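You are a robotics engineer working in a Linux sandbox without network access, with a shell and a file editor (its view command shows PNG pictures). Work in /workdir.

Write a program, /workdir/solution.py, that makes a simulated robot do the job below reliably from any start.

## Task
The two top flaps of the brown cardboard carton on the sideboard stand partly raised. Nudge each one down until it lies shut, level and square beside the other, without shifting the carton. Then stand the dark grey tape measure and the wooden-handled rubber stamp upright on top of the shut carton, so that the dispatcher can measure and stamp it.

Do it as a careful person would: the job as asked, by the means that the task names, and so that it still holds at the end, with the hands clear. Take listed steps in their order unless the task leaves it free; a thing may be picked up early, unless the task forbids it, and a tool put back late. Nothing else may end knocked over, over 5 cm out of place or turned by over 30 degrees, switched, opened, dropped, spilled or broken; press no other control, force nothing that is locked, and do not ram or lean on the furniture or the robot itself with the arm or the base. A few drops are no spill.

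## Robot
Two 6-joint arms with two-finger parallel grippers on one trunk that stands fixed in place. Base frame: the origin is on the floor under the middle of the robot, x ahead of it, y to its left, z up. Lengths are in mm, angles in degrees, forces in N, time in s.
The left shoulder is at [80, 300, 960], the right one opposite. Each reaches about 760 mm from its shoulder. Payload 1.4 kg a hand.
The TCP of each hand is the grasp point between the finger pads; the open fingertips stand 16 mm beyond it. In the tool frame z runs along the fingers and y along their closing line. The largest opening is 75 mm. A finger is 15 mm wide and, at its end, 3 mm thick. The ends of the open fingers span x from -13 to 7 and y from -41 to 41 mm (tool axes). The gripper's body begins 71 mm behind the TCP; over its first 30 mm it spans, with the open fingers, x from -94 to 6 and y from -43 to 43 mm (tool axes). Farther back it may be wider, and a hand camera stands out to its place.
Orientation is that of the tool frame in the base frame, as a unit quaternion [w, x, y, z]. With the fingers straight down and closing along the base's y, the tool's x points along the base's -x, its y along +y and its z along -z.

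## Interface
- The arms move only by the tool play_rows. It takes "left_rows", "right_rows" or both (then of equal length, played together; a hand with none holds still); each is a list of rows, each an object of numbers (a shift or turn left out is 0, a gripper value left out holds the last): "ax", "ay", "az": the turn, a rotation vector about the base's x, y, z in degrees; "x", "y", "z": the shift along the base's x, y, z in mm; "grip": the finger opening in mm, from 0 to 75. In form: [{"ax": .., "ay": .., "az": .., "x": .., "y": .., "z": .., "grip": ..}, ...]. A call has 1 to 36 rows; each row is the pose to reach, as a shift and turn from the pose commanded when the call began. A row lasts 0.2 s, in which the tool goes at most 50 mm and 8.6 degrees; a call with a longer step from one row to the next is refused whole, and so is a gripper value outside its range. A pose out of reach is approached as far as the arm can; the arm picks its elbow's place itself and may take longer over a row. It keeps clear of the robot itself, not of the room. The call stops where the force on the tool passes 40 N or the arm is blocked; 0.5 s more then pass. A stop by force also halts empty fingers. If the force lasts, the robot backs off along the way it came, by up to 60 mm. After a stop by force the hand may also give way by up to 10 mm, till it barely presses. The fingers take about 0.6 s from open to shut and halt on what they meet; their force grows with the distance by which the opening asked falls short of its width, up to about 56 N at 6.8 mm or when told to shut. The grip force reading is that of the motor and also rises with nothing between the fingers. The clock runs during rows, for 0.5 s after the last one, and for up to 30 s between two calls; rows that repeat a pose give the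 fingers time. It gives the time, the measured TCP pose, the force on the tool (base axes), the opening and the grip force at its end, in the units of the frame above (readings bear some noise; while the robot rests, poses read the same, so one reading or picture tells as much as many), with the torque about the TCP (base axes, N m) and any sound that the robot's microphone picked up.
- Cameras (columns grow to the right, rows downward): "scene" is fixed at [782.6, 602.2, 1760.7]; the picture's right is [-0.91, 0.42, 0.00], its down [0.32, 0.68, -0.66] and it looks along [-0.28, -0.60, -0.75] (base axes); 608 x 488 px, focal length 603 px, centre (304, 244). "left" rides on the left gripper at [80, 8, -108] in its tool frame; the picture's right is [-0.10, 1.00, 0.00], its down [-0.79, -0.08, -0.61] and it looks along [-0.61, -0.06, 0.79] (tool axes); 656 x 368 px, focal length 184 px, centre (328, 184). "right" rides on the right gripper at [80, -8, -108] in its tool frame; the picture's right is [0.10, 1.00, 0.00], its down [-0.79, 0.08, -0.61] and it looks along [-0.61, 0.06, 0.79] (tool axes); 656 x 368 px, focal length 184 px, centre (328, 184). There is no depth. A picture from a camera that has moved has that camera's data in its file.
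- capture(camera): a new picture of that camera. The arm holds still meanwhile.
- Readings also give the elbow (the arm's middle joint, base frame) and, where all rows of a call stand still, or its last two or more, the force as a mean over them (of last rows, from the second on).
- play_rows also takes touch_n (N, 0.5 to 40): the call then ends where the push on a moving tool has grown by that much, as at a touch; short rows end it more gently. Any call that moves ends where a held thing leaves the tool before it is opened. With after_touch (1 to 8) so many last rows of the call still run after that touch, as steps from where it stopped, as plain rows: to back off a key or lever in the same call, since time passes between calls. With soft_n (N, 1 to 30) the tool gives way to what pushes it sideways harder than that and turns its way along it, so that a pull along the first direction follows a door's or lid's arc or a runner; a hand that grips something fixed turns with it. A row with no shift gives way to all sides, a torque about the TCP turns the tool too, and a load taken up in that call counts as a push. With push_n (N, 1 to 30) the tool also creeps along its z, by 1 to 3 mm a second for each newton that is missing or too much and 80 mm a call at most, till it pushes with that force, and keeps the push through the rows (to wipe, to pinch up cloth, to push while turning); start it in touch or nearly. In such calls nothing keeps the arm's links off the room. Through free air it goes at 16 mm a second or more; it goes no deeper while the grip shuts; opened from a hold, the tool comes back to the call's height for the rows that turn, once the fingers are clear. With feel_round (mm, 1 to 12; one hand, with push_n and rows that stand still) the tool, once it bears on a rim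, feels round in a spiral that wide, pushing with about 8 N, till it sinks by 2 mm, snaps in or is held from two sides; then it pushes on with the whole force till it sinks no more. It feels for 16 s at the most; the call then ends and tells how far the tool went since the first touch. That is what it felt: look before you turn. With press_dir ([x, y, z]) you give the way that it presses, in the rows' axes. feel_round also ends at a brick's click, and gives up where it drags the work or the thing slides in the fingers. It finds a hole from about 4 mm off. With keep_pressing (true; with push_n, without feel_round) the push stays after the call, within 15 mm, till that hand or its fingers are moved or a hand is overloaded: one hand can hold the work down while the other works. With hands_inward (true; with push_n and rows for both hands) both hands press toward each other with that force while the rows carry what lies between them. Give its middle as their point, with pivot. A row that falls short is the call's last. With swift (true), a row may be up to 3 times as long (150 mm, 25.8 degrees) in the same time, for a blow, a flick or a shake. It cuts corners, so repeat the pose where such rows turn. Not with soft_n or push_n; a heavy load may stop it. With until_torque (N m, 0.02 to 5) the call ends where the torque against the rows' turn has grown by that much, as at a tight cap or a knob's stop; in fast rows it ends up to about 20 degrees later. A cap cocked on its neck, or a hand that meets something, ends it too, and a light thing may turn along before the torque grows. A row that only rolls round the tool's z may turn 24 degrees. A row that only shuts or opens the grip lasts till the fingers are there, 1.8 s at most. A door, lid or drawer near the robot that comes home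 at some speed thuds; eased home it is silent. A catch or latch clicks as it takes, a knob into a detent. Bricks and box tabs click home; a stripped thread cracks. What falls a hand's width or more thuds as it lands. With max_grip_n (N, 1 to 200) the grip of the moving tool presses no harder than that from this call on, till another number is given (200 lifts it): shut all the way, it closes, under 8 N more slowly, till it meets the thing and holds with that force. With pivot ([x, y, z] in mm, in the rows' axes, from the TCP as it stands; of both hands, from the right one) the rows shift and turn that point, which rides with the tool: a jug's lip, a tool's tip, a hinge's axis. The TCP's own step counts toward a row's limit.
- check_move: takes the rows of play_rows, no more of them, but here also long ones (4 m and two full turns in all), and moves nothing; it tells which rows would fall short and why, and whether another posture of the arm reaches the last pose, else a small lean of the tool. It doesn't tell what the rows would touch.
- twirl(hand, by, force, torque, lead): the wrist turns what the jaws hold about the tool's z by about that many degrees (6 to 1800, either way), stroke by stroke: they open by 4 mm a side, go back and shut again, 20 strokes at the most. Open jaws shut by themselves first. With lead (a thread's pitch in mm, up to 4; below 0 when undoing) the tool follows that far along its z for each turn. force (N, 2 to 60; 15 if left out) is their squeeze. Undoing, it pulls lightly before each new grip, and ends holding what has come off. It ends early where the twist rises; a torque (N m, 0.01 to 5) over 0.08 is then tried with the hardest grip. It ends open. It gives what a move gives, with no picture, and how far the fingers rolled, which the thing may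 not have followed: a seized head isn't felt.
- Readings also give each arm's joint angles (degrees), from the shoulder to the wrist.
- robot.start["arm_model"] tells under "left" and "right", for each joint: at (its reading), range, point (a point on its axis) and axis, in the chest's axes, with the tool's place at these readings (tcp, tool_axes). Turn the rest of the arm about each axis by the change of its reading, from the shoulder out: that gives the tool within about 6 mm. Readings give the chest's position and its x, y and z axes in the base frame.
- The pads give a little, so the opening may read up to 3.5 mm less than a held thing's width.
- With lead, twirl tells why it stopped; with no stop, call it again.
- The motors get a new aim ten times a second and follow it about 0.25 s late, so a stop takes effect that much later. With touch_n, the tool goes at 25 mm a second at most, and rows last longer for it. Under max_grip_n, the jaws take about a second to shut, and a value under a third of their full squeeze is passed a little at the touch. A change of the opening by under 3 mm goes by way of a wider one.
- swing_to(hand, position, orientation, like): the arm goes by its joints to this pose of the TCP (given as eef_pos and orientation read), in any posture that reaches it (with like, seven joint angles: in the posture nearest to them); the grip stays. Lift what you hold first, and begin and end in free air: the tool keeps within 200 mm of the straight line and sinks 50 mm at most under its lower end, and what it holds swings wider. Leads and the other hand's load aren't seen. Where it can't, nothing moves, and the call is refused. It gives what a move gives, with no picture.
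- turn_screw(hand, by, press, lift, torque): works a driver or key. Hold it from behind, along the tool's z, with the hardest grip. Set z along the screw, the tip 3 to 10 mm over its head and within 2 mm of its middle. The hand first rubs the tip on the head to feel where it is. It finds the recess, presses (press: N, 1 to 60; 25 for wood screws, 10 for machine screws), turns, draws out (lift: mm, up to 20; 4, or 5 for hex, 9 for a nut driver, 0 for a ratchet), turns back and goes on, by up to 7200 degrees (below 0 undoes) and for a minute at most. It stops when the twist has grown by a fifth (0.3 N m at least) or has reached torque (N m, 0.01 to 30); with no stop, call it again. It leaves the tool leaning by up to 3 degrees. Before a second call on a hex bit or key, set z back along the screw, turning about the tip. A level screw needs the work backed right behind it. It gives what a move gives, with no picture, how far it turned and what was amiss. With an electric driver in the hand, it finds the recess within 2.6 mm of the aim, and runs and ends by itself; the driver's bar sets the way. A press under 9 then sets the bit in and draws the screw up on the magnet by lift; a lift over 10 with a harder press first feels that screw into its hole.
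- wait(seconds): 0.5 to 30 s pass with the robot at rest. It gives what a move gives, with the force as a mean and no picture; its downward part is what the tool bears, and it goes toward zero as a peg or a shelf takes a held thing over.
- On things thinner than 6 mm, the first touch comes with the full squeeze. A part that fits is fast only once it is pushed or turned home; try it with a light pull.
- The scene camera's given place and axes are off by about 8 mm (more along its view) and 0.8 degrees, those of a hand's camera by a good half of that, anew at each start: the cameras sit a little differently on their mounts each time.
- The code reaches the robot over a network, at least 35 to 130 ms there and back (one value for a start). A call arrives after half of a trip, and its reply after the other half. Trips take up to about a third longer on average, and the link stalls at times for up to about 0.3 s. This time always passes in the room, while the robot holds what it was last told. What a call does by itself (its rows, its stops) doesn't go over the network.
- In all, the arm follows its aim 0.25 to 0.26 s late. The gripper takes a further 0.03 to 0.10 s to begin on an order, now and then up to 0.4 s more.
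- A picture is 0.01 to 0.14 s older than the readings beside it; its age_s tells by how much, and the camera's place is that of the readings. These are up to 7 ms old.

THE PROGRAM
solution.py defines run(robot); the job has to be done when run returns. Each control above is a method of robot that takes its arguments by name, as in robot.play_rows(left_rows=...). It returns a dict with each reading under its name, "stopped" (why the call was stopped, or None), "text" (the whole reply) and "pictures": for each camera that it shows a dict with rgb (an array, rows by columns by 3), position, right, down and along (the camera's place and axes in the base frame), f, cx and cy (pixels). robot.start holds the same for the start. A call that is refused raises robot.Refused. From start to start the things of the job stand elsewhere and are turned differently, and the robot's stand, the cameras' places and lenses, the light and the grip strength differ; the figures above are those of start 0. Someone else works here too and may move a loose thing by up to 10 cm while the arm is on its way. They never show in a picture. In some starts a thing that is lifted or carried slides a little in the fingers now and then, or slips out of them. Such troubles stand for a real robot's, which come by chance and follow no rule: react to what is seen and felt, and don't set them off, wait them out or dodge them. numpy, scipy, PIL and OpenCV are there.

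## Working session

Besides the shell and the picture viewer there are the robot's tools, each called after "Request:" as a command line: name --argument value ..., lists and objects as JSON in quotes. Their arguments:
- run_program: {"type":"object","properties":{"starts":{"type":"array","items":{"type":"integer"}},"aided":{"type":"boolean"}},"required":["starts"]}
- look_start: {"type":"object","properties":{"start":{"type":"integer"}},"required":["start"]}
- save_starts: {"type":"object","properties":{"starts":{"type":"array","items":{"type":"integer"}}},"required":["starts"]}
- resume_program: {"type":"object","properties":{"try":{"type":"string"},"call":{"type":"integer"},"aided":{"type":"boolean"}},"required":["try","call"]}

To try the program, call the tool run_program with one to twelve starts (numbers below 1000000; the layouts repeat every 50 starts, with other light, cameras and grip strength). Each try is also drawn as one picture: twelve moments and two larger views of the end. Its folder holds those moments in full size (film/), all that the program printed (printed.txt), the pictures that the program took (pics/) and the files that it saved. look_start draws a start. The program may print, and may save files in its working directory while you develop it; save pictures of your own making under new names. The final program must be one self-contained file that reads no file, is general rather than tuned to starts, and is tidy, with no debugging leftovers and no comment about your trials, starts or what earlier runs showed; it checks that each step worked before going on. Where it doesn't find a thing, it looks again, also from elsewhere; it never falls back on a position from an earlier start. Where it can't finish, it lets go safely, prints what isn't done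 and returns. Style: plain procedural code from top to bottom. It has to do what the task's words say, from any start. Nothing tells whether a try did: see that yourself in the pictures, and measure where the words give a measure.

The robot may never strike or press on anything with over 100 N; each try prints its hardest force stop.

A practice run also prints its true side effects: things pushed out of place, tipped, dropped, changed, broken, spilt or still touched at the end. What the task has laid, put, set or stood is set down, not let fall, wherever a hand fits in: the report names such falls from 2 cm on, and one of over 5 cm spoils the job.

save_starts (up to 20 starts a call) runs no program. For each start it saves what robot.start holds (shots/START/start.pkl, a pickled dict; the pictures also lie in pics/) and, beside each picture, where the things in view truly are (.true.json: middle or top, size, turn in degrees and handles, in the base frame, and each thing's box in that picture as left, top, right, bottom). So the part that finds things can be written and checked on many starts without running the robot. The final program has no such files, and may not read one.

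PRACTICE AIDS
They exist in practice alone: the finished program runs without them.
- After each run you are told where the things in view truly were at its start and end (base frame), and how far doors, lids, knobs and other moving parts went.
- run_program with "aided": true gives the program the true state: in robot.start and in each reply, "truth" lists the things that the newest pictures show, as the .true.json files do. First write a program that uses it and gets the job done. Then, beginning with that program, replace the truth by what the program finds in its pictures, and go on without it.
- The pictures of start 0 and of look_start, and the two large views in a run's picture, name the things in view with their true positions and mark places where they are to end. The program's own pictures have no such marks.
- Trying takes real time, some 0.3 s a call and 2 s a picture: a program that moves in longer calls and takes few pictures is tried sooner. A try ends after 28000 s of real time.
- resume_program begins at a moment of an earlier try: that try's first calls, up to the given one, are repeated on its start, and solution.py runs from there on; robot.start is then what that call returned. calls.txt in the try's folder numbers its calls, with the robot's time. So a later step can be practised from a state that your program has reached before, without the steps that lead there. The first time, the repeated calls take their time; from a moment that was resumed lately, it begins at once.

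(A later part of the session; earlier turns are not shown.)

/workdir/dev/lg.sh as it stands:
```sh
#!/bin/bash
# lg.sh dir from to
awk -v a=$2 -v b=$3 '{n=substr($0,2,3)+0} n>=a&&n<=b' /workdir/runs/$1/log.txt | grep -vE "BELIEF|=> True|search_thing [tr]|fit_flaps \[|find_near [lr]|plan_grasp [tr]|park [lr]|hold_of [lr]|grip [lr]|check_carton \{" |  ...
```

Request:
run_program --starts '[3100,3101,3102,3103,3105,3106,3108,3109,3111,3114,3117,3121]' --aided true

```text
start 3100: the program ran to its end; ended at 161 s after 90 calls; force stops 0; side effects: tape measure was let fall 4 cm into its place; picture: runs/015_start3100/film.png
truly, at the start (base frame, mm): untaped carton front flap middle [537.0, 101.0, 1076.0], turned to 34.8 degrees (shut 0.0, open 170.0); untaped carton back flap middle [653.0, 77.0, 1076.0], turned to 34.9 degrees (shut 0.0, open 170.0); tape measure middle [502.0, -208.0, 953.0], turned 104.0 degrees; untaped carton middle [595.0, 89.0, 983.0], turned -101.0 degrees; rubber stamp middle [528.0, 357.0, 959.0], turned 177.0 degrees; right case latch middle [437.0, 577.0, 934.0], turned to 100.0 degrees (shut 0.0, open 100.0); pin box middle [658.0, 148.0, 954.0], turned -101.0 degrees; hex socket middle [620.0, 560.0, 936.0], turned -90.0 degrees; bolt box middle [634.0, 30.0, 954.0], turned -101.0 degrees
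truly, at the end (base frame, mm): untaped carton front flap middle [546.0, 99.0, 1048.0], turned to -0.0 degrees (shut 0.0, open 170.0); untaped carton back flap middle [645.0, 79.0, 1048.0], turned to -0.0 degrees (shut 0.0, open 170.0); tape measure middle [554.0, 16.0, 1083.0], turned 141.0 degrees; untaped carton middle [595.0, 89.0, 983.0], turned -101.0 degrees; rubber stamp middle [572.0, 137.0, 1089.0], turned 151.0 degrees
truly, parts that move: untaped carton front flap turns from 0 (shut) to 170 (open) degrees: 34.8 at the start, -0 to 34.8 on the way, -0 at the end; untaped carton back flap turns from 0 (shut) to 170 (open) degrees: 34.9 at the start, -0 to 34.9 on the way, -0 at the end; right case latch turns from 0 (shut) to 100 (open) degrees: 100 at the start, 100 to 100 on the way, 100 at the end; left case latch turns from 0 (shut) to 100 (open) degrees: 100 at the start, 100 to 100 on the way, 100 at the end; tool case lid turns from 180 (shut) to 0 (open) degrees: -0 at the start, -0 to -0 on the way, -0 at the end
INJECT slip1 tape measure
clock 160 calls 90

start 3101: the program ran to its end; ended at 229 s after 139 calls; force stops 0; side effects: none; picture: runs/015_start3101/film.png
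truly, at the start (base frame, mm): untaped carton front flap middle [566.0, -67.0, 1076.0], turned to 34.8 degrees (shut 0.0, open 170.0); untaped carton back flap middle [484.0, 19.0, 1076.0], turned to 34.9 degrees (shut 0.0, open 170.0); tape measure middle [510.0, -281.0, 953.0], turned -73.0 degrees; untaped carton middle [525.0, -24.0, 983.0], turned 43.0 degrees; rubber stamp middle [694.0, 261.0, 959.0], turned 100.0 degrees; pin box middle [440.0, -36.0, 954.0], turned 43.0 degrees; bolt box middle [527.0, 47.0, 954.0], turned 43.0 degrees; right case latch middle [537.0, 577.0, 934.0], turned to 100.0 degrees (shut 0.0, open 100.0); fourth sideboard door middle [421.0, 280.0, 477.0], turned to 0.0 degrees (shut 0.0, open 100.0)
truly, at the end (base frame, mm): untaped carton front flap middle [560.0, -61.0, 1048.0], turned to -0.0 degrees (shut 0.0, open 170.0); untaped carton back flap middle [490.0, 13.0, 1048.0], turned to -0.0 degrees (shut 0.0, open 170.0); tape measure middle [544.0, -43.0, 1083.0], turned 28.0 degrees; untaped carton middle [525.0, -24.0, 983.0], turned 43.0 degrees; rubber stamp middle [559.0, 50.0, 1089.0], turned 77.0 degrees
truly, parts that move: untaped carton front flap turns from 0 (shut) to 170 (open) degrees: 34.8 at the start, -0 to 34.8 on the way, -0 at the end; untaped carton back flap turns from 0 (shut) to 170 (open) degrees: 34.9 at the start, -0 to 34.9 on the way, -0 at the end; right case latch turns from 0 (shut) to 100 (open) degrees: 100 at the start, 100 to 100 on the way, 100 at the end; fourth sideboard door turns from 0 (shut) to 100 (open) degrees: 0 at the start, 0 to 0 on the way, 0 at the end
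INJECT slip1 tape measure
clock 228 calls 139

start 3102: the program ran to its end; ended at 295 s after 174 calls; force stops 0; side effects: none; picture: runs/015_start3102/film.png
truly, at the start (base frame, mm): untaped carton front flap middle [586.0, 36.0, 1076.0], turned to 34.8 degrees (shut 0.0, open 170.0); untaped carton back flap middle [468.0, 22.0, 1076.0], turned to 34.9 degrees (shut 0.0, open 170.0); tape measure middle [681.0, -323.0, 953.0], turned 91.0 degrees; untaped carton middle [527.0, 29.0, 983.0], turned 96.0 degrees; rubber stamp middle [497.0, 333.0, 959.0], turned 84.0 degrees; bolt box middle [472.0, 73.0, 954.0], turned 96.0 degrees; pin box middle [485.0, -46.0, 954.0], turned 96.0 degrees; right case latch middle [537.0, 577.0, 934.0], turned to 100.0 degrees (shut 0.0, open 100.0); fourth sideboard door middle [421.0, 280.0, 477.0], turned to 0.0 degrees (shut 0.0, open 100.0)
truly, at the end (base frame, mm): untaped carton front flap middle [577.0, 35.0, 1048.0], turned to -0.0 degrees (shut 0.0, open 170.0); untaped carton back flap middle [477.0, 23.0, 1048.0], turned to -0.0 degrees (shut 0.0, open 170.0); tape measure middle [558.0, -39.0, 1083.0], turned -154.0 degrees; untaped carton middle [527.0, 29.0, 983.0], turned 96.0 degrees; rubber stamp middle [501.0, 54.0, 1089.0], turned 51.0 degrees; right case latch middle [537.0, 577.0, 934.0], turned to 100.0 degrees (shut 0.0, open 100.0)
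truly, parts that move: untaped carton front flap turns from 0 (shut) to 170 (open) degrees: 34.8 at the start, -0 to 34.8 on the way, -0 at the end; untaped carton back flap turns from 0 (shut) to 170 (open) degrees: 34.9 at the start, -0 to 34.9 on the way, -0 at the end; right case latch turns from 0 (shut) to 100 (open) degrees: 100 at the start, 100 to 100 on the way, 100 at the end; fourth sideboard door turns from 0 (shut) to 100 (open) degrees: 0 at the start, 0 to 0 on the way, 0 at the end; left case latch turns from 0 (shut) to 100 (open) degrees: 100 at the start, 100 to 100 on the way, 100 at the end
INJECT slip1 tape measure
clock 294 calls 174

start 3103: the program ran to its end; ended at 349 s after 217 calls; force stops 0; side effects: none; picture: runs/015_start3103/film.png
truly, at the start (base frame, mm): untaped carton front flap middle [528.0, 2.0, 1076.0], turned to 34.8 degrees (shut 0.0, open 170.0); untaped carton back flap middle [424.0, -54.0, 1076.0], turned to 34.9 degrees (shut 0.0, open 170.0); tape measure middle [685.0, -146.0, 953.0], turned 168.0 degrees; untaped carton middle [476.0, -26.0, 983.0], turned 118.0 degrees; rubber stamp middle [445.0, 265.0, 959.0], turned 146.0 degrees; right case latch middle [487.0, 627.0, 934.0], turned to 100.0 degrees (shut 0.0, open 100.0); pin box middle [465.0, -111.0, 954.0], turned 118.0 degrees
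truly, at the end (base frame, mm): untaped carton front flap middle [520.0, -2.0, 1048.0], turned to -0.0 degrees (shut 0.0, open 170.0); untaped carton back flap middle [432.0, -50.0, 1048.0], turned to -0.0 degrees (shut 0.0, open 170.0); tape measure middle [542.0, -67.0, 1083.0], turned -157.0 degrees; untaped carton middle [476.0, -26.0, 983.0], turned 119.0 degrees; rubber stamp middle [438.0, -5.0, 1089.0], turned 111.0 degrees; right case latch middle [487.0, 627.0, 934.0], turned to 100.0 degrees (shut 0.0, open 100.0)
truly, parts that move: untaped carton front flap turns from 0 (shut) to 170 (open) degrees: 34.8 at the start, -0 to 34.8 on the way, -0 at the end; untaped carton back flap turns from 0 (shut) to 170 (open) degrees: 34.9 at the start, -0 to 34.9 on the way, -0 at the end; right case latch turns from 0 (shut) to 100 (open) degrees: 100 at the start, 100 to 100 on the way, 100 at the end
INJECT slip1 tape measure
clock 348 calls 217

start 3105: the program ran to its end; ended at 200 s after 115 calls; force stops 0; side effects: none; picture: runs/015_start3105/film.png
truly, at the start (base frame, mm): untaped carton front flap middle [579.0, -39.0, 1076.0], turned to 34.8 degrees (shut 0.0, open 170.0); untaped carton back flap middle [507.0, 55.0, 1076.0], turned to 34.9 degrees (shut 0.0, open 170.0); tape measure middle [583.0, -315.0, 953.0], turned 39.0 degrees; untaped carton middle [543.0, 8.0, 983.0], turned 37.0 degrees; rubber stamp middle [536.0, 246.0, 959.0], turned 157.0 degrees; bolt box middle [553.0, 78.0, 954.0], turned 37.0 degrees; right case latch middle [537.0, 577.0, 934.0], turned to 100.0 degrees (shut 0.0, open 100.0); fourth sideboard door middle [421.0, 280.0, 477.0], turned to 0.0 degrees (shut 0.0, open 100.0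)
truly, at the end (base frame, mm): untaped carton front flap middle [573.0, -32.0, 1048.0], turned to -0.0 degrees (shut 0.0, open 170.0); untaped carton back flap middle [513.0, 48.0, 1048.0], turned to -0.0 degrees (shut 0.0, open 170.0); tape measure middle [555.0, -27.0, 1083.0], turned 30.0 degrees; untaped carton middle [543.0, 8.0, 983.0], turned 37.0 degrees; rubber stamp middle [580.0, 78.0, 1089.0], turned 140.0 degrees
truly, parts that move: untaped carton front flap turns from 0 (shut) to 170 (open) degrees: 34.8 at the start, -0 to 34.8 on the way, -0 at the end; untaped carton back flap turns from 0 (shut) to 170 (open) degrees: 34.9 at the start, -0 to 34.9 on the way, -0 at the end; right case latch turns from 0 (shut) to 100 (open) degrees: 100 at the start, 100 to 100 on the way, 100 at the end; fourth sideboard door turns from 0 (shut) to 100 (open) degrees: 0 at the start, 0 to 0 on the way, 0 at the end
INJECT slip1 tape measure
clock 199 calls 115

start 3106: the program ran to its end; ended at 381 s after 157 calls; force stops 0; side effects: tape measure tipped; tape measure was dropped, not set down; tape measure was let fall 18 cm into its place; picture: runs/015_start3106/film.png
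truly, at the start (base frame, mm): untaped carton front flap middle [611.0, 35.0, 1076.0], turned to 34.8 degrees (shut 0.0, open 170.0); untaped carton back flap middle [493.0, 17.0, 1076.0], turned to 34.9 degrees (shut 0.0, open 170.0); tape measure middle [441.0, -226.0, 953.0], turned -146.0 degrees; untaped carton middle [552.0, 26.0, 983.0], turned 98.0 degrees; rubber stamp middle [698.0, 302.0, 959.0], turned -168.0 degrees; bolt box middle [495.0, 68.0, 954.0], turned 98.0 degrees; right case latch middle [487.0, 627.0, 934.0], turned to 100.0 degrees (shut 0.0, open 100.0); pin box middle [513.0, -51.0, 954.0], turned 98.0 degrees
truly, at the end (base frame, mm): untaped carton front flap middle [602.0, 34.0, 1048.0], turned to -0.0 degrees (shut 0.0, open 170.0); untaped carton back flap middle [502.0, 19.0, 1048.0], turned to -0.0 degrees (shut 0.0, open 170.0); tape measure middle [567.0, -148.0, 936.0], turned -171.0 degrees; untaped carton middle [552.0, 26.0, 983.0], turned 98.0 degrees; rubber stamp middle [574.0, 103.0, 1089.0], turned 172.0 degrees; right case latch middle [487.0, 627.0, 934.0], turned to 100.0 degrees (shut 0.0, open 100.0)
truly, parts that move: untaped carton front flap turns from 0 (shut) to 170 (open) degrees: 34.8 at the start, -0 to 34.8 on the way, -0 at the end; untaped carton back flap turns from 0 (shut) to 170 (open) degrees: 34.9 at the start, -0 to 34.9 on the way, -0 at the end; right case latch turns from 0 (shut) to 100 (open) degrees: 100 at the start, 100 to 100 on the way, 100 at the end; tool case lid turns from 180 (shut) to 0 (open) degrees: -0 at the start, -0 to -0 on the way, -0 at the end
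INJECT slip1 tape measure
Not done: the tape measure is not seen standing on the carton.
clock 380 calls 157

start 3108: the program ran to its end; ended at 195 s after 115 calls; force stops 0; side effects: none; picture: runs/015_start3108/film.png
truly, at the start (base frame, mm): untaped carton front flap middle [533.0, 104.0, 1076.0], turned to 34.8 degrees (shut 0.0, open 170.0); untaped carton back flap middle [499.0, -10.0, 1076.0], turned to 34.9 degrees (shut 0.0, open 170.0); tape measure middle [569.0, -339.0, 953.0], turned -1.0 degrees; untaped carton middle [516.0, 47.0, 983.0], turned 163.0 degrees; rubber stamp middle [505.0, 230.0, 959.0], turned 146.0 degrees; right case latch middle [487.0, 527.0, 934.0], turned to 100.0 degrees (shut 0.0, open 100.0); bolt box middle [454.0, 14.0, 954.0], turned 163.0 degrees; pin box middle [568.0, -21.0, 954.0], turned 163.0 degrees; hex socket middle [670.0, 510.0, 936.0], turned -90.0 degrees
truly, at the end (base frame, mm): untaped carton front flap middle [531.0, 95.0, 1048.0], turned to -0.0 degrees (shut 0.0, open 170.0); untaped carton back flap middle [501.0, -1.0, 1048.0], turned to -0.0 degrees (shut 0.0, open 170.0); tape measure middle [536.0, 16.0, 1083.0], turned 33.0 degrees; untaped carton middle [516.0, 47.0, 983.0], turned 163.0 degrees; rubber stamp middle [460.0, 96.0, 1089.0], turned 145.0 degrees; right case latch middle [487.0, 527.0, 934.0], turned to 100.0 degrees (shut 0.0, open 100.0); hex socket middle [670.0, 510.0, 936.0], turned -90.0 degrees
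truly, parts that move: untaped carton front flap turns from 0 (shut) to 170 (open) degrees: 34.8 at the start, -0 to 34.8 on the way, -0 at the end; untaped carton back flap turns from 0 (shut) to 170 (open) degrees: 34.9 at the start, -0 to 34.9 on the way, -0 at the end; right case latch turns from 0 (shut) to 100 (open) degrees: 100 at the start, 100 to 100 on the way, 100 at the end
INJECT slip1 tape measure
clock 194 calls 115

start 3109: the program ran to its end; ended at 190 s after 110 calls; force stops 0; side effects: none; picture: runs/015_start3109/film.png
truly, at the start (base frame, mm): untaped carton front flap middle [507.0, 60.0, 1076.0], turned to 34.8 degrees (shut 0.0, open 170.0); untaped carton back flap middle [555.0, -48.0, 1076.0], turned to 34.9 degrees (shut 0.0, open 170.0); tape measure middle [494.0, -230.0, 953.0], turned -37.0 degrees; untaped carton middle [531.0, 6.0, 983.0], turned -156.0 degrees; rubber stamp middle [649.0, 248.0, 959.0], turned -126.0 degrees; right case latch middle [487.0, 627.0, 934.0], turned to 100.0 degrees (shut 0.0, open 100.0); pin box middle [615.0, -12.0, 954.0], turned -156.0 degrees
truly, at the end (base frame, mm): untaped carton front flap middle [511.0, 52.0, 1048.0], turned to -0.0 degrees (shut 0.0, open 170.0); untaped carton back flap middle [551.0, -40.0, 1048.0], turned to -0.0 degrees (shut 0.0, open 170.0); tape measure middle [589.0, 65.0, 1083.0], turned -23.0 degrees; untaped carton middle [531.0, 6.0, 983.0], turned -156.0 degrees; rubber stamp middle [479.0, -15.0, 1089.0], turned -159.0 degrees
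truly, parts that move: untaped carton front flap turns from 0 (shut) to 170 (open) degrees: 34.8 at the start, -0 to 34.8 on the way, -0 at the end; untaped carton back flap turns from 0 (shut) to 170 (open) degrees: 34.9 at the start, -0 to 34.9 on the way, -0 at the end; right case latch turns from 0 (shut) to 100 (open) degrees: 100 at the start, 100 to 100 on the way, 100 at the end
INJECT slip1 tape measure
clock 190 calls 110

start 3111: the program ran to its end; ended at 186 s after 108 calls; force stops 0; side effects: none; picture: runs/015_start3111/film.png
truly, at the start (base frame, mm): untaped carton front flap middle [495.0, 136.0, 1076.0], turned to 34.8 degrees (shut 0.0, open 170.0); untaped carton back flap middle [537.0, 24.0, 1076.0], turned to 34.9 degrees (shut 0.0, open 170.0); tape measure middle [554.0, -164.0, 953.0], turned 126.0 degrees; untaped carton middle [516.0, 80.0, 983.0], turned -159.0 degrees; rubber stamp middle [395.0, 290.0, 959.0], turned 6.0 degrees; right case latch middle [437.0, 527.0, 934.0], turned to 100.0 degrees (shut 0.0, open 100.0); bolt box middle [487.0, 16.0, 954.0], turned -159.0 degrees; pin box middle [599.0, 58.0, 954.0], turned -159.0 degrees; tool case middle [560.0, 615.0, 937.0], turned -90.0 degrees; left case latch middle [437.0, 703.0, 934.0], turned to 100.0 degrees (shut 0.0, open 100.0)
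truly, at the end (base frame, mm): untaped carton front flap middle [498.0, 127.0, 1048.0], turned to -0.0 degrees (shut 0.0, open 170.0); untaped carton back flap middle [534.0, 33.0, 1048.0], turned to -0.0 degrees (shut 0.0, open 170.0); tape measure middle [506.0, 42.0, 1083.0], turned -143.0 degrees; untaped carton middle [516.0, 80.0, 983.0], turned -159.0 degrees; rubber stamp middle [576.0, 135.0, 1089.0], turned -10.0 degrees; bolt box middle [487.0, 16.0, 954.0], turned -159.0 degrees; pin box middle [599.0, 58.0, 954.0], turned -159.0 degrees; tool case middle [560.0, 615.0, 937.0], turned -90.0 degrees
truly, parts that move: untaped carton front flap turns from 0 (shut) to 170 (open) degrees: 34.8 at the start, -0 to 34.8 on the way, -0 at the end; untaped carton back flap turns from 0 (shut) to 170 (open) degrees: 34.9 at the start, -0 to 34.9 on the way, -0 at the end; right case latch turns from 0 (shut) to 100 (open) degrees: 100 at the start, 100 to 100 on the way, 100 at the end; left case latch turns from 0 (shut) to 100 (open) degrees: 100 at the start, 100 to 100 on the way, 100 at the end
INJECT slip1 tape measure
clock 186 calls 108

start 3114: the program ran to its end; ended at 700 s after 422 calls; force stops 0; side effects: tape measure was dropped, not set down; picture: runs/015_start3114/film.png
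truly, at the start (base frame, mm): untaped carton front flap middle [646.0, -47.0, 1076.0], turned to 34.8 degrees (shut 0.0, open 170.0); untaped carton back flap middle [758.0, -7.0, 1076.0], turned to 34.9 degrees (shut 0.0, open 170.0); tape measure middle [542.0, -317.0, 953.0], turned 86.0 degrees; untaped carton middle [702.0, -27.0, 983.0], turned -70.0 degrees; rubber stamp middle [477.0, 311.0, 959.0], turned -83.0 degrees; right case latch middle [537.0, 577.0, 934.0], turned to 100.0 degrees (shut 0.0, open 100.0); fourth sideboard door middle [421.0, 280.0, 477.0], turned to 0.0 degrees (shut 0.0, open 100.0)
truly, at the end (base frame, mm): untaped carton front flap middle [655.0, -44.0, 1048.0], turned to -0.0 degrees (shut 0.0, open 170.0); untaped carton back flap middle [750.0, -10.0, 1048.0], turned to -0.0 degrees (shut 0.0, open 170.0); tape measure middle [666.0, -93.0, 1083.0], turned 18.0 degrees; untaped carton middle [703.0, -27.0, 983.0], turned -70.0 degrees; rubber stamp middle [634.0, 26.0, 1089.0], turned -106.0 degrees; right case latch middle [537.0, 577.0, 934.0], turned to 100.0 degrees (shut 0.0, open 100.0)
truly, parts that move: untaped carton front flap turns from 0 (shut) to 170 (open) degrees: 34.8 at the start, -0 to 34.8 on the way, -0 at the end; untaped carton back flap turns from 0 (shut) to 170 (open) degrees: 34.9 at the start, -0 to 34.9 on the way, -0 at the end; right case latch turns from 0 (shut) to 100 (open) degrees: 100 at the start, 100 to 100 on the way, 100 at the end; fourth sideboard door turns from 0 (shut) to 100 (open) degrees: 0 at the start, 0 to 0 on the way, 0 at the end; left case latch turns from 0 (shut) to 100 (open) degrees: 100 at the start, 100 to 100 on the way, 100 at the end
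INJECT slip1 tape measure
clock 699 calls 422

start 3117: the program ran to its end; ended at 199 s after 115 calls; force stops 0; side effects: none; picture: runs/015_start3117/film.png
truly, at the start (base frame, mm): untaped carton front flap middle [636.0, 39.0, 1076.0], turned to 34.8 degrees (shut 0.0, open 170.0); untaped carton back flap middle [668.0, -75.0, 1076.0], turned to 34.8 degrees (shut 0.0, open 170.0); tape measure middle [686.0, -267.0, 953.0], turned 160.0 degrees; untaped carton middle [652.0, -18.0, 983.0], turned -165.0 degrees; rubber stamp middle [497.0, 271.0, 959.0], turned 106.0 degrees; right case latch middle [537.0, 577.0, 934.0], turned to 100.0 degrees (shut 0.0, open 100.0); bolt box middle [617.0, -80.0, 954.0], turned -165.0 degrees; fourth sideboard door middle [421.0, 280.0, 477.0], turned to 0.0 degrees (shut 0.0, open 100.0)
truly, at the end (base frame, mm): untaped carton front flap middle [639.0, 31.0, 1048.0], turned to -0.0 degrees (shut 0.0, open 170.0); untaped carton back flap middle [666.0, -67.0, 1048.0], turned to -0.0 degrees (shut 0.0, open 170.0); tape measure middle [629.0, -67.0, 1083.0], turned -159.0 degrees; untaped carton middle [652.0, -18.0, 983.0], turned -164.0 degrees; rubber stamp middle [570.0, 1.0, 1089.0], turned 81.0 degrees
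truly, parts that move: untaped carton front flap turns from 0 (shut) to 170 (open) degrees: 34.8 at the start, -0 to 34.8 on the way, -0 at the end; untaped carton back flap turns from 0 (shut) to 170 (open) degrees: 34.8 at the start, -0 to 34.8 on the way, -0 at the end; right case latch turns from 0 (shut) to 100 (open) degrees: 100 at the start, 100 to 100 on the way, 100 at the end; fourth sideboard door turns from 0 (shut) to 100 (open) degrees: 0 at the start, 0 to 0 on the way, 0 at the end
INJECT slip1 tape measure
clock 198 calls 115

start 3121: the program ran to its end; ended at 199 s after 114 calls; force stops 0; side effects: none; picture: runs/015_start3121/film.png
truly, at the start (base frame, mm): untaped carton front flap middle [535.0, -9.0, 1076.0], turned to 34.8 degrees (shut 0.0, open 170.0); untaped carton back flap middle [529.0, 109.0, 1076.0], turned to 34.9 degrees (shut 0.0, open 170.0); tape measure middle [664.0, -219.0, 953.0], turned -114.0 degrees; untaped carton middle [532.0, 50.0, 983.0], turned 3.0 degrees; rubber stamp middle [580.0, 208.0, 959.0], turned -151.0 degrees; bolt box middle [579.0, 102.0, 954.0], turned 3.0 degrees; right case latch middle [537.0, 577.0, 934.0], turned to 100.0 degrees (shut 0.0, open 100.0); fourth sideboard door middle [421.0, 280.0, 477.0], turned to 0.0 degrees (shut 0.0, open 100.0)
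truly, at the end (base frame, mm): untaped carton front flap middle [535.0, 0.0, 1048.0], turned to -0.0 degrees (shut 0.0, open 170.0); untaped carton back flap middle [529.0, 100.0, 1048.0], turned to -0.0 degrees (shut 0.0, open 170.0); tape measure middle [524.0, 16.0, 1083.0], turned -146.0 degrees; untaped carton middle [532.0, 50.0, 983.0], turned 3.0 degrees; rubber stamp middle [608.0, 86.0, 1089.0], turned -146.0 degrees; right case latch middle [537.0, 577.0, 934.0], turned to 100.0 degrees (shut 0.0, open 100.0)
truly, parts that move: untaped carton front flap turns from 0 (shut) to 170 (open) degrees: 34.8 at the start, -0 to 34.8 on the way, -0 at the end; untaped carton back flap turns from 0 (shut) to 170 (open) degrees: 34.9 at the start, -0 to 34.9 on the way, -0 at the end; right case latch turns from 0 (shut) to 100 (open) degrees: 100 at the start, 100 to 100 on the way, 100 at the end; fourth sideboard door turns from 0 (shut) to 100 (open) degrees: 0 at the start, 0 to 0 on the way, 0 at the end
INJECT slip1 tape measure
clock 198 calls 114
```

```bash
cd /workdir && python3 dev/sum.py $(ls -dv runs/015*) | cut -c1-1100
```

```text
015_start3100 F *14 F *27 .90 nc41 .81 nc43 .78 A:l/75/T g32 INJECT slip 531 g45 g0 !travel@51 !carry_to_carton@51 g52 <me@54 52 224 130 37 -1> !move_thing@54 ANEW@54 .84 g75 .82 .73 A:l/75/T g28 g52 <st@85 44 -220 130 -26 0> .80 .74 .62
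015_start3101 F *13 F *25 .73 .62 .66 A:r/75/F g32 g54 <me@55 12 6 0 72 0> .87 .84 g60 .74 .70 A:r/60/T g32 INJECT slip 176 g45 g0 !travel@73 !carry_to_carton@73 g52 <me@76 -59 4 0 -2 0> !move_thing@76 ANEW@76 .90 g75 .73 .64 A:r/75/T g32 g54 <me@107 81 228 130 31 0> .77 .87 .78 .70 A:l/75/T g29 g52 <st@134 -135 -211 130 -23 0> .70 .72 .54
015_start3102 F *15 F *29 .93 .88 nc42 .83 A:r/75/F g66 g75 <me@55 -38 1 0 42 0> .92 nc59 .81 nc63 .80 nc67 .72 A:r/75/T g32 INJECT slip 493 *71 g45 g0 !travel@72 !carry_to_carton@72 g52 <me@75 -107 175 0 -301 0> !move_thing@75 ANEW@75 !plan_grasp@81 A:None ANEW@81 !plan_grasp@85 A:None ANEW@85 !plan_grasp@89 A:None ANEW@89 .90 g75 .85 .80 A:r/75/F g70 g75 <me@120 -4 -59 0 -9 0> .89 .80 .86 .77 A:r/75/T g32 g54 <me@144 26 167 130 23 -1> .77 .91 .85 .76 A:l/75/T g29 g52 <st@169 4 -279 130 -33 0> .71 .86 .61
015_start3103 F *12 F .62 g60 .76 g75 .72 .77 A:r/75/F g0 g52 <me@50 38 12 0 -7 0> !move_thing@50 ANEW@50 nc60 .52 g75 nc64 .56 nc67 .75 A:r/75/F g33 g54 <me@83 22 -22 0 -326 0> .86 .87 g75 nc91 .82 nc94 .75 A:r/75/T g32 INJECT slip 453 g45 g0 !travel@100 !carry_to_carton@100 g52 <me@103 -117 -46 -17 32 89> !move_thing@103 ANEW@103 .76 g75 .75 .84 A:r/75/F g67 g75 <me@137 -83 -173 0 239 0> nc138 .76 .87 .71 .83 A:r/75/F g67 g75 <me@161 3 -12 17 -283 -89> nc162 .72 .83 .84 .82 A:r/75/T g32 g54 <me@186 -6 320 130 20 0> .75 .90 .87 .77 A:l/75/T g29 g52 <st@212 -7 -270 130 -35 0> .67 .77 .64
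015_start3105 F F *28 .90 .81 .69 A:r/75/T g32 INJECT slip 216 g45 g0 !travel@50 !carry_to_carton@50 g52 <me@53 -54 48 0 11 0> !move_thing@53 ANEW@53 .88 g75 .87 .76 A:r/75/T g32 g54 <me@85 26 240 130 -20 0> .85 .85 .79 .77 A:l/75/T g29 g52 <st@110 44 -168 130 -17 0> .72 .73 .60
015_start3106 F *12 F *26 .83 .82 .72 A:r/75/T g32 INJECT slip 597 g45 g0 !travel@46 !carry_to_carton@46 g52 <me@49 126 78 -17 -25 89> !move_thing@49 ANEW@49 !plan_grasp@55 A:None ANEW@55 !plan_grasp@59 A:None ANEW@59 !plan_grasp@63 A:None ANEW@63 !plan_grasp@67 A:None ANEW@67 !plan_grasp@71 A:None ANEW@71 !plan_grasp@75 A:None ANEW@75 !plan_grasp@79 A:None ANEW@79 !plan_grasp@83 A:None ANEW@83 .70 .65 .57 A:l/75/T g30 g52 <st@111 -124 -199 130 340 0> .71 .76 !plan_grasp@115 A:None ANEW@115 !plan_grasp@121 A:None ANEW@121 !plan_grasp@125 A:None ANEW@125 !plan_grasp@129 A:None ANEW@129 !plan_grasp@133 A:None ANEW@133 !plan_grasp@137 A:None ANEW@137 !plan_grasp@141 A:None ANEW@141 !plan_grasp@145 A:None ANEW@145 !plan_grasp@149 A:None ANEW@149 .76
015_start3108 F F *26 .91 .83 .76 A:r/75/T g32 INJECT slip 241 g45 g0 !travel@47 !carry_to_carton@47 g52 <me@50 -72 69 0 7 0> !move_thing@50 ANEW@50 .91 g75 .79 .72 A:r/75/T g32 g54 <me@84 39 286 130 27 0> .76 .87 g60 .82 .68 A:l/60/T g30 g52 <st@110 -45 -134 130 -1 0> .64 .74 .59
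015_start3109 F *13 F *25 .78 .81 .78 A:r/75/T g32 INJECT slip 161 g45 g0 !travel@46 !carry_to_carton@46 g52 <me@49 -52 4 0 8 0> !move_thing@49 ANEW@49 .78 .79 g60 .75 A:l/60/T g32 g54 <me@80 147 291 130 6 -1> .72 .77 g75 .78 .72 A:l/75/T g30 g52 <st@105 -170 -263 130 -33 0> .69 .76 .67
015_start3111 F *13 F *26 .56 .66 nc41 .68 A:r/75/T g32 INJECT slip 361 *46 g45 g0 !travel@47 !carry_to_carton@47 g52 <me@50 -181 -31 0 38 0> !move_thing@50 ANEW@50 .85 g75 .79 .76 A:r/75/T g32 g54 <me@80 133 237 130 -307 0> .71 .84 .84 .71 A:l/75/T g30 nc94 <st@95 177 -151 172 -15 1> g52 <st@103 4 -4 -42 -1 -1> .81 .87 .74
015_start3114 F *14 F .75 .74 .75 A:r/75/F g32 g54 <me@54 4 8 0 -90 0> .81 .81 g75 .76 .73 A:r/75/T g32 INJECT slip 597 g45 g0 !travel@71 !carry_to_carton@71 g52 <me@74 -130 45 -17 -165 89> !move_thing@74 ANEW@74 .75 g75 .77 .84 A:r/75/F g67 g75 <me@104 109 -25 0 276 0> .78 .86 .77 <me@110 -18 47 0 0 0> .79 .77 .85 A:r/75/F g72 g75 <me@134 9 51 0 -77 0> .64 .70 .63 .81 A:r/75/F g72 g75 .64 .79 .66 .77 .82 .72 .81 .65 A:None ANEW@181 .80 .64 .81 A:r/75/F g73 g75 <me@211 -7 -15 17 -184 -89> .76 .90 .86 .77 A:r/75/T g32 STOP@224: stopped in row 12 (right hand): the hel *224 !travel@224 !carry_to_carton@224 g52 <me@227 108 18 -17 2 89> !move_thing@227 ANEW@227 .75 g75 .68 .79 A:r/75/F g66 STOP@249: stopped in row 7 (right hand): the held !travel@249 !put_upright@249 g54 <me@252 -9 -1 0 0 0> !move_thing@252 ANEW@252 .74 .75 .79 A:l/75/F g29 g52 <st@284 5 -1 0 0 0> .75 .77 g75 .75 .65 A:l/75/T g29 g52 <st@312 152 -284 130 -23 0> .70 .61 .71 g75 .66 .86 A:r/75/F g66 g75 <me@338 -84 -63 0 261 0> .73 .79 .74 .83 A:r/75/F g72 STOP@352: stopped in row 8 (right hand): the held !travel@352 !put_u
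015_start3117 F *15 F *27 .69 .83 .74 A:r/75/T g32 INJECT slip 324 *50 g45 g0 !travel@51 !carry_to_carton@51 g52 <me@54 -115 63 0 15 0> !move_thing@54 ANEW@54 .89 g48 .87 .76 A:r/48/T g32 g54 <me@86 58 137 130 -334 0> .61 .86 .79 .71 A:l/75/T g30 g52 <st@110 73 -270 130 -25 0> .69 .91 .63
015_start3121 F F *28 .86 .80 .80 A:r/75/T g32 INJECT slip 384 *47 g45 g0 !travel@48 !carry_to_carton@48 g52 <me@51 -111 85 0 -28 0> !move_thing@51 ANEW@51 .88 g75 .77 .71 A:r/75/T g32 g54 <me@82 -29 150 130 -4 0> .72 .56 g60 .52 .56 A:l/60/T g30 g52 <st@109 28 -122 130 5 0> .65 .67 .69
```

```bash
cd /workdir && dev/lg.sh 015_start3103 30 52; echo ------; python3 dev/sum.py runs/015_start3114 | cut -c1000-; dev/lg.sh 015_start3114 211 228
```

```text
30 . l 5 -> [ 521.5 -8.9 1170.8] A(h-34 t53 r-95) F [-3.2 2.4 -2.3] o 75.1 
30 travel left [ 0. -12. 80. 75. 90. 0.]
31 . l 13 -> [ 343.1 297.9 1149.1] A(h-1 t37 r-0) F [ 2.5 -0.4 3.3] o 75.1 
31 nudge_flap => None
31 check_carton
31 look scene
32 capture 'scene'} pic 9
32 look => {}
32 fit_flaps => ([471.8 -25.1 920. 118.1 -0.1 0.1], [0. 0. 0.], 0.82, 215.63)
32 TRUTH carton [476. -26. 983.] y119 t0 | measure [ 685. -146. 953.] y168 t1 | stamp [445. 265. 959.] y146 t0 | -0.0 | -0.0
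32 stand_on_carton tape measure
32 approach tape measure
32 plan_grasp => {cost=113.78 hand=right heading=47.33 height=53.00 position=[ 687.1 -128. 966.9] opening=75.00 direct=False}
32 travel left [ 0. -12. 80. 75. 90. 0.]
32 travel right [ 1.5 35.2 64.7 26.3 132.2 -26.1] 40.00
33 . r 11 -> [ 622.1 -189.9 1036.5] A(h49 t64 r0) F [-7.3 0.1 -2.3] o 75.1 
33 check_carton
33 look scene
34 capture 'scene'} pic 10
34 look => {}
34 TRUTH carton [476. -26. 983.] y119 t0 | measure [ 685. -146. 953.] y168 t1 | stamp [445. 265. 959.] y146 t0 | -0.0 | -0.0
34 look right
35 capture 'right'} pic 11
35 error ([0.8 3.1 5.1], R[ 0.1 -2.1 -2.2])
35 look => {skew=R[ 0.1 -2.1 -2.2] sees_carton=True}
35 search_thing => ([ 683.9 -124.9 919.7 36.1 -0. ], [ 0. 0. -0.], 0.62, 16.86)
35 TRUTH carton [476. -26. 983.] y119 t0 | measure [ 685. -146. 953.] y168 t1 | stamp [445. 265. 959.] y146 t0 | -0.0 | -0.0
35 plan_grasp => {cost=50.45 hand=right heading=47.68 height=45.00 position=[ 683.9 -124.9 964.7] opening=60.00 direct=True}
35 travel left [ 0. -12. 80. 75. 90. 0.]
35 move_fingers right 60.00
36 . r 2 -> [ 623.8 -188.5 1038.5] A(h49 t64 r-0) F [-4.6 -0.4 -2.4] o 59.8 
36 move_fingers => 59.80
36 travel right [ 3.7 43.6 55.2 33.2 128.6 -27.5] 20.00
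37 . r 4 -> [ 639. -175.3 1005.6] A(h51 t59 r1) F [-13.2 0.4 -3.9] o 59.8 
37 trim right [ 641.3 -173.8 999.6] A(h51 t59 r2) 5.00
38 . r 2 -> [ 642. -174.4 1001. ] A(h51 t59 r2) F [-13.4 -0.3 -3.7] o 59.8 
38 look right
39 capture 'right'} pic 12
39 error ([ 5.6 7.5 -1.3], R[-0.1 1.8 -2.2])
39 look => {skew=R[-0.1 1.8 -2.2] sees_carton=True}
39 search_thing => ([ 678.5 -150.7 921.8 167.5 0. ], [ 0. 0. -0.], 0.76, 36.36)
39 TRUTH carton [476. -26. 983.] y119 t0 | measure [ 685. -146. 953.] y168 t1 | stamp [445. 265. 959.] y146 t0 | -0.0 | -0.0
39 plan_grasp => {cost=89.89 hand=right heading=45.57 height=53.00 position=[ 678.5 -150.7 974.8] opening=75.00 direct=False}
39 travel left [ 0. -12. 80. 75. 90. 0.]
39 move_fingers right 75.00
40 . r 2 -> [ 642.1 -174.2 1001.5] A(h51 t59 r2) F [-2.2 0. 1.1] o 75.1 
40 move_fingers => 75.10
40 travel right [ 3.9 44. 53.2 29.7 126.9 -25.6] 20.00
41 . r 3 -> [ 655.6 -175.2 1013.2] A(h48 t61 r-1) F [ 3.5 -0.5 1.5] o 75.1 
41 trim right [ 657.5 -173.9 1016.1] A(h47 t61 r-1) 5.00
41 look right
42 capture 'right'} pic 13
42 error ([ 7.4 7.5 -2.3], R[ 0. 2.1 -2.2])
42 look => {skew=R[ 0. 2.1 -2.2] sees_carton=True}
42 search_thing => ([ 678.2 -151.1 921.6 167.5 0. ], [0. 0. 0.], 0.72, 30.60)
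42 TRUTH carton [476. -26. 983.] y119 t0 | measure [ 685. -146. 953.] y168 t1 | stamp [445. 265. 959.] y146 t0 | -0.0 | -0.0
42 plan_grasp => {cost=89.48 hand=right heading=45.54 height=53.00 position=[ 678.2 -151.1 974.6] opening=75.00 direct=False}
43 . r 4 -> [ 670.5 -159.8 985.1] A(h47 t62 r-2) F [3.9 0. 1.9] o 75.1 
43 trim right [ 670.8 -158.7 980. ] A(h47 t61 r-2) 5.00
44 . r 2 -> [ 670.3 -159.2 982.3] A(h47 t62 r-2) F [-7.4 -1.4 -1.2] o 75.1 
44 look right
45 capture 'right'} pic 14
45 error ([ 7.4 7.8 -2.1], R[ 0.1 2.2 -2.5])
45 look => {skew=R[ 0.1 2.2 -2.5] sees_carton=True}
45 search_thing => ([ 679. -150.1 920.5 166.4 0. ], [0. 0. 0.], 0.77, 36.41)
45 TRUTH carton [476. -26. 983.] y119 t0 | measure [ 685. -146. 953.] y168 t1 | stamp [445. 265. 959.] y146 t0 | -0.0 | -0.0
45 trim right [ 671.6 -157.9 975.6] A(h47 t61 r-2) 3.50
46 . r 2 -> [ 671.2 -158.7 976.4] A(h47 t61 r-2) F [-10.4 -0.9 -1.8] o 75.1 
46 approach => {cost=89.48 hand=right heading=45.54 height=53.00 position=[ 678.2 -151.1 974.6] opening=75.00 direct=False}
46 move_thing {cost=89.48 hand=right heading=45.54 height=53.00 position=[ 678.2 -151.1 974.6] opening=75.00 direct=False} tape measure
46 move_fingers right 0.00
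47 . r 2 -> [ 671.2 -157.5 974.5] A(h47 t61 r-1) F [-4.7 -1. -1.2] o 0.0 HELD [ -6. -22. 56.] z953 t1
47 move_fingers => 0.00
47 let_go right tape measure ([44.9 -0.5 26.1], A(h179 t60 r-180))
47 move_fingers right 52.00
48 . r 2 -> [ 671.8 -157.6 975.4] A(h47 t61 r-2) F [-1.2 0. 0.9] o 52.0 
48 move_fingers => 52.00
49 . r 6 -> [ 657. -171.7 1001.4] A(h47 t60 r-0) F [ 0.3 0.5 -1.9] o 52.0 
49 travel right [ -0.6 32.2 67.3 29.7 130.4 -29.2] 25.00
50 . r 4 -> [ 620. -215.1 1031.2] A(h47 t61 r-1) F [12. 0.7 3.9] o 52.0 
50 let_go => None
50 TRUTH carton [476. -26. 983.] y119 t0 | measure [ 723. -134. 953.] y161 t1 | stamp [445. 265. 959.] y146 t0 | -0.0 | -0.0
50 move_thing => False
50 find_anew tape measure
50 travel left [ 9.1 -16.7 87.1 78. 79.7 16.2]
51 . l 3 -> [ 306.9 321.2 1126.9] A(h-9 t33 r0) F [ 2.6 -0.8 3.2] o 75.1 
51 travel right [ -9.1 -16.7 87.1 78. 100.3 -16.2]
52 . r 10 -> [ 305.3 -320.6 1124.6] A(h10 t34 r-0) F [3. 0.1 3.4] o 52.0 
52 check_carton
52 look scene
------
 0> .73 .79 .74 .83 A:r/75/F g72 STOP@352: stopped in row 8 (right hand): the held !travel@352 !put_upright@352 g58 <me@355 -10 -9 0 19 0> !move_thing@355 ANEW@355 .87 g75 .72 .83 A:r/75/F g72 g75 <me@391 12 15 17 -152 -89> nc392 .70 .82 .72 .76 A:r/75/T g32 g54 <me@417 140 153 130 42 0> .76 .76 .67
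211 . r 6 -> [ 467.5 -123.6 1036.9] A(h-50 t50 r-158) F [-4. -6.8 -1.1] o 75.0 
211 let_go => None
211 TRUTH carton [703. -27. 983.] y-70 t0 | measure [ 509. -206. 953.] y-154 t1 | stamp [477. 311. 959.] y-83 t0 | -0.0 | -0.0
211 look right
212 capture 'right'} pic 62
212 error ([-4.4 -6.6 -9. ], R[ 2.4 1.2 -1.1])
212 look => {skew=R[ 2.4 1.2 -1.1] sees_carton=True}
212 search_thing => ([ 510.2 -207. 922. 27. 0. ], [-0. -0. 0.], 0.76, 35.74)
212 TRUTH carton [703. -27. 983.] y-70 t0 | measure [ 509. -206. 953.] y-154 t1 | stamp [477. 311. 959.] y-83 t0 | -0.0 | -0.0
212 approach tape measure
212 plan_grasp => {cost=36.85 hand=right heading=26.97 height=53.00 position=[ 510.2 -207. 975. ] opening=75.00 direct=True}
212 travel left [ 0. -12. 80. 75. 90. 0.]
212 travel right [ 2.3 -13.4 119.5 16.3 110.8 -15.8] 40.00
213 . r 20 -> [ 442.9 -233.9 1052.6] A(h27 t61 r-4) F [1.9 0.9 4.6] o 75.0 
213 check_carton
213 look scene
214 capture 'scene'} pic 63
214 look => {}
214 TRUTH carton [703. -27. 983.] y-70 t0 | measure [ 509. -206. 953.] y-154 t1 | stamp [477. 311. 959.] y-83 t0 | -0.0 | -0.0
214 look right
215 capture 'right'} pic 64
215 error ([-5.4 -2.7 2.2], R[ 1.2 -1.3 2.5])
215 look => {skew=R[ 1.2 -1.3 2.5] sees_carton=True}
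215 search_thing => ([ 511.4 -209.7 918.8 27.3 -0. ], [ 0. -0. 0.], 0.90, 54.60)
215 TRUTH carton [703. -27. 983.] y-70 t0 | measure [ 509. -206. 953.] y-154 t1 | stamp [477. 311. 959.] y-83 t0 | -0.0 | -0.0
215 plan_grasp => {cost=37.62 hand=right heading=27.32 height=53.00 position=[ 511.4 -209.7 971.8] opening=75.00 direct=True}
215 travel left [ 0. -12. 80. 75. 90. 0.]
215 travel right [ 5.9 0.4 114.6 8. 105.8 -10.6] 20.00
216 . r 5 -> [ 493.5 -215.8 1010.3] A(h25 t59 r-0) F [-4.2 -0.6 -1.5] o 75.0 
216 trim right [ 497.3 -217.2 1009.6] A(h25 t58 r-1) 5.00
216 look right
217 capture 'right'} pic 65
217 error ([-5.1 -3.8 3.1], R[ 1.1 -1. 2.2])
217 look => {skew=R[ 1.1 -1. 2.2] sees_carton=True}
217 search_thing => ([ 511.6 -208. 919.3 28.2 -0. ], [0. 0. 0.], 0.86, 49.65)
217 TRUTH carton [703. -27. 983.] y-70 t0 | measure [ 509. -206. 953.] y-154 t1 | stamp [477. 311. 959.] y-83 t0 | -0.0 | -0.0
217 plan_grasp => {cost=37.38 hand=right heading=28.17 height=53.00 position=[ 511.6 -208. 972.3] opening=75.00 direct=True}
218 . r 5 -> [ 517.4 -204.2 980.2] A(h26 t60 r-1) F [ 0.6 -0.1 2.1] o 75.0 
218 trim right [ 516.7 -204.2 972.2] A(h26 t59 r-1) 5.00
219 . r 2 -> [ 516.7 -203.1 973.6] A(h26 t59 r-1) F [ 0.3 -1. 2.1] o 75.0 
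219 look right
220 capture 'right'} pic 66
220 error ([-4.7 -4.6 2.6], R[ 1.2 -1.1 2.4])
220 look => {skew=R[ 1.2 -1.1 2.4] sees_carton=True}
220 search_thing => ([ 511.7 -208.2 919. 28.2 -0. ], [ 0. 0. -0.], 0.77, 37.92)
220 TRUTH carton [703. -27. 983.] y-70 t0 | measure [ 509. -206. 953.] y-154 t1 | stamp [477. 311. 959.] y-83 t0 | -0.0 | -0.0
220 trim right [ 516.4 -203.5 969.4] A(h25 t58 r-1) 3.50
221 . r 2 -> [ 515.8 -203.1 969.1] A(h26 t59 r-1) F [-5.1 -1.4 -1. ] o 75.0 
221 approach => {cost=37.38 hand=right heading=28.17 height=53.00 position=[ 511.6 -208. 972.3] opening=75.00 direct=True}
221 move_thing {cost=37.38 hand=right heading=28.17 height=53.00 position=[ 511.6 -208. 972.3] opening=75.00 direct=True} tape measure
221 move_fingers right 0.00
222 . r 2 -> [ 515.6 -203. 968.6] A(h26 t59 r-1) F [-2.1 -1.2 0.2] o 32.1 HELD [17. 0. 2.] z953 t1
222 move_fingers => 32.10
223 . r 5 -> [ 505.8 -204.7 979.2] A(h27 t53 r1) F [-4.9 -0.6 -5.7] o 32.1 HELD [18. 0. 3.] z963 t6
223 carry_to_carton {cost=37.38 hand=right heading=28.17 height=53.00 position=[ 511.6 -208. 972.3] opening=75.00 direct=True} tape measure ([45. -0. 26.3], A(h180 t60 r1
223 travel right [18.8 45.2 29.3 34. 86.3 0.5] 28.00 (tape measure, arr(30, 3))
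224 . r 14 -> [ 597.8 -142.2 1185.6] A(h17 t70 r-2) F [ 1.2 2.1 -1.3] o 0.0 STOP stopped in row 12 (right hand): the held thing left the tool; the commanded pose is now t
224 travel => False
224 carry_to_carton => False
224 let_go right tape measure ([45. -0. 26.3], A(h180 t60 r180))
224 move_fingers right 52.00
225 . r 2 -> [ 596.2 -141.4 1186.3] A(h17 t70 r-2) F [-0.3 0. -1.7] o 51.9 
225 move_fingers => 51.90
226 . r 5 -> [ 574.6 -149.2 1231.5] A(h17 t71 r-2) F [-4. -1.4 -5. ] o 51.9 
226 travel right [15.4 10.1 57.3 42.3 91.7 -2.3] 25.00
227 . r 4 -> [ 521.5 -168.4 1256. ] A(h17 t71 r-2) F [3.7 1.5 2.8] o 51.9 
227 let_go => None
227 TRUTH carton [703. -27. 983.] y-70 t0 | measure [ 617. -188. 936.] y-152 t90 | stamp [477. 311. 959.] y-83 t0 | -0.0 | -0.0
227 move_thing => False
227 find_anew tape measure
227 travel left [ 9.1 -16.7 87.1 78. 79.7 16.2]
228 . l 3 -> [ 306. 320.5 1126.6] A(h-10 t33 r-0) F [-0.4 -2.1 -2. ] o 75.0 
228 travel right [ -9.1 -16.7 87.1 78. 100.3 -16.2]
```

```bash
cd /workdir && cat > dev/grips.py <<'EOF'
import re,glob,numpy as np,sys
rows=[]
for f in sorted(glob.glob('/workdir/runs/0*/log.txt')):
    L=open(f).read().splitlines(); d=f.split('/')[-2]; yaw=None
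    for i,l in enumerate(L):
        m=re.search(r'search_thing => \(\[([^\]]*)\]',l)
        if m: v=[float(x) for x in m.group(1).split()]; yaw=v[3]; roll=v[4] if len(v)>4 else 0
        m=re.search(r'move_thing \{cost=\S+ hand=(\w+) heading=(\S+) height=(\S+) .*direct=(\w+)\} (\w+)',l)
        if m:
            g=None; slip=''
            for j in range(i+1,len(L)):
                if 'move_thing =>' in L[j]: break
                k=re.search(r' o ([\d.]+) g ([\d.]+)',L[j])
                if k and g is None: g=float(k.group(1)); F=float(k.group(2)); t=int(re.search(r' t(\d+) r',L[j]).group(1))
                if 'held thing left' in L[j]: slip='SLIP'+L[j][1:4]
                if 'INJECT' in L[j]: slip='inj'
            rows.append((d,m.group(5),m.group(4),float(m.group(3)),abs((float(m.group(2))-yaw+90)%180-90),roll,t,g,F,slip))
import collections
print(collections.Counter((r[1],r[2],r[3],r[5],r[9][:4]) for r in rows))
for r in rows:
    if r[9][:4]=='SLIP' or r[7]<10: print(r)
print([(int(r[4]),int(r[3]),r[6],int(r[7]))+(('S',) if r[9] else ()) for r in sorted(rows,key=lambda r:r[4]) if r[1]=='tape' and r[2]=='False' and r[5]<45])
print(sorted(set(round(r[8]) for r in rows)))
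EOF
python3 dev/grips.py
```

```text
Counter({('rubber', 'True', 54.0, 0.0, ''): 55, ('tape', 'True', 45.0, 0, ''): 39, ('tape', 'True', 53.0, -0.0, ''): 16, ('tape', 'False', 53.0, 0, ''): 15, ('tape', 'True', 45.0, 0, 'inj'): 10, ('rubber', 'True', 54.0, 0, 'inj'): 9, ('rubber', 'False', 60.0, 90.0, ''): 8, ('tape', 'False', 31.0, 90.0, ''): 8, ('tape', 'True', 53.0, 0.0, 'inj'): 7, ('rubber', 'True', 59.0, -0.0, ''): 6, ('rubber', 'True', 54.0, 0.1, ''): 6, ('rubber', 'True', 54.0, 0.2, ''): 3, ('tape', 'True', 45.0, -0.5, ''): 3, ('rubber', 'True', 54.0, -0.5, ''): 3, ('tape', 'True', 45.0, 0, 'SLIP'): 3, ('tape', 'True', 45.0, -1.2, ''): 2, ('tape', 'True', 45.0, 0.4, ''): 2, ('rubber', 'True', 54.0, -0.2, ''): 2, ('tape', 'True', 45.0, -2.0, ''): 2, ('tape', 'True', 45.0, 1.0, ''): 2, ('rubber', 'True', 54.0, -0.1, ''): 2, ('tape', 'True', 45.0, -1.1, ''): 2, ('rubber', 'False', 59.0, 0, ''): 2, ('tape', 'False', 31.0, 90.0, 'SLIP'): 2, ('tape', 'False', 53.0, -0.3, ''): 1, ('tape', 'True', 53.0, -0.5, ''): 1, ('tape', 'True', 53.0, -1.8, ''): 1, ('tape', 'True', 53.0, -1.5, ''): 1, ('rubber', 'True', 54.0, 0.3, ''): 1, ('tape', 'False', 53.0, 0.3, ''): 1, ('tape', 'True', 53.0, 1.7, ''): 1, ('rubber', 'True', 54.0, -2.1, ''): 1, ('rubber', 'True', 54.0, 0.6, ''): 1, ('tape', 'True', 53.0, 0.2, ''): 1, ('tape', 'True', 45.0, 1.3, ''): 1, ('tape', 'False', 53.0, -0.5, ''): 1, ('tape', 'True', 45.0, 0.6, ''): 1, ('tape', 'False', 53.0, 1.2, ''): 1, ('rubber', 'True', 54.0, 1.1, ''): 1, ('tape', 'True', 45.0, -0.4, ''): 1, ('tape', 'True', 53.0, -0.1, ''): 1, ('rubber', 'True', 59.0, -0.2, ''): 1, ('tape', 'True', 45.0, -0.3, ''): 1, ('rubber', 'True', 54.0, -0.3, ''): 1, ('tape', 'True', 45.0, -0.2, ''): 1, ('tape', 'True', 45.0, 1.4, ''): 1, ('tape', 'True', 45.0,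 -0.1, ''): 1, ('rubber', 'True', 54.0, 0.5, ''): 1, ('tape', 'True', 45.0, 2.2, ''): 1, ('tape', 'False', 53.0, -0.2, ''): 1, ('tape', 'True', 45.0, -0.7, ''): 1, ('tape', 'False', 53.0, -0.1, ''): 1, ('rubber', 'True', 54.0, 1.2, ''): 1, ('tape', 'False', 53.0, 0, 'SLIP'): 1, ('rubber', 'True', 59.0, -0.0, 'inj'): 1, ('tape', 'True', 53.0, -0.0, 'SLIP'): 1})
('012_start410', 'tape', 'True', 45.0, 3.0200000000000102, 0, 56, 31.9, 36.4, 'SLIP 48')
('013_start2100', 'tape', 'True', 45.0, 13.280000000000001, 0, 56, 32.0, 33.9, 'SLIP 43')
('013_start2457', 'tape', 'False', 53.0, 89.77000000000001, 0, 51, 66.0, 38.7, 'SLIP 48')
('014_start3024', 'tape', 'True', 45.0, 19.75, -0.0, 52, 31.8, 33.7, 'SLIP 44')
('015_start3103', 'tape', 'False', 53.0, 59.139999999999986, 0.0, 61, 0.0, 0.0, '')
('015_start3114', 'tape', 'True', 53.0, 0.030000000000001137, -0.0, 59, 32.1, 35.4, 'SLIP224')
('015_start3114', 'tape', 'False', 31.0, 1.8599999999999994, 90.0, 46, 66.5, 36.6, 'SLIP249')
('015_start3114', 'tape', 'False', 31.0, 84.66000000000003, 90.0, 46, 71.6, 37.8, 'SLIP352')
[(4, 53, 45, 31), (8, 53, 45, 31), (11, 53, 31, 31), (14, 53, 34, 31), (16, 53, 54, 31), (16, 53, 46, 32), (20, 53, 55, 31), (21, 53, 37, 31), (22, 53, 60, 32), (31, 53, 60, 32), (32, 53, 33, 32), (38, 53, 61, 33), (40, 53, 63, 31), (44, 53, 62, 32), (57, 53, 64, 32), (57, 53, 65, 32), (59, 53, 61, 0), (78, 53, 56, 69), (89, 53, 53, 65), (89, 53, 51, 66, 'S'), (89, 53, 52, 64), (89, 53, 51, 64)]
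[0, 31, 32, 33, 34, 35, 36, 37, 38, 39, 40, 41]
```

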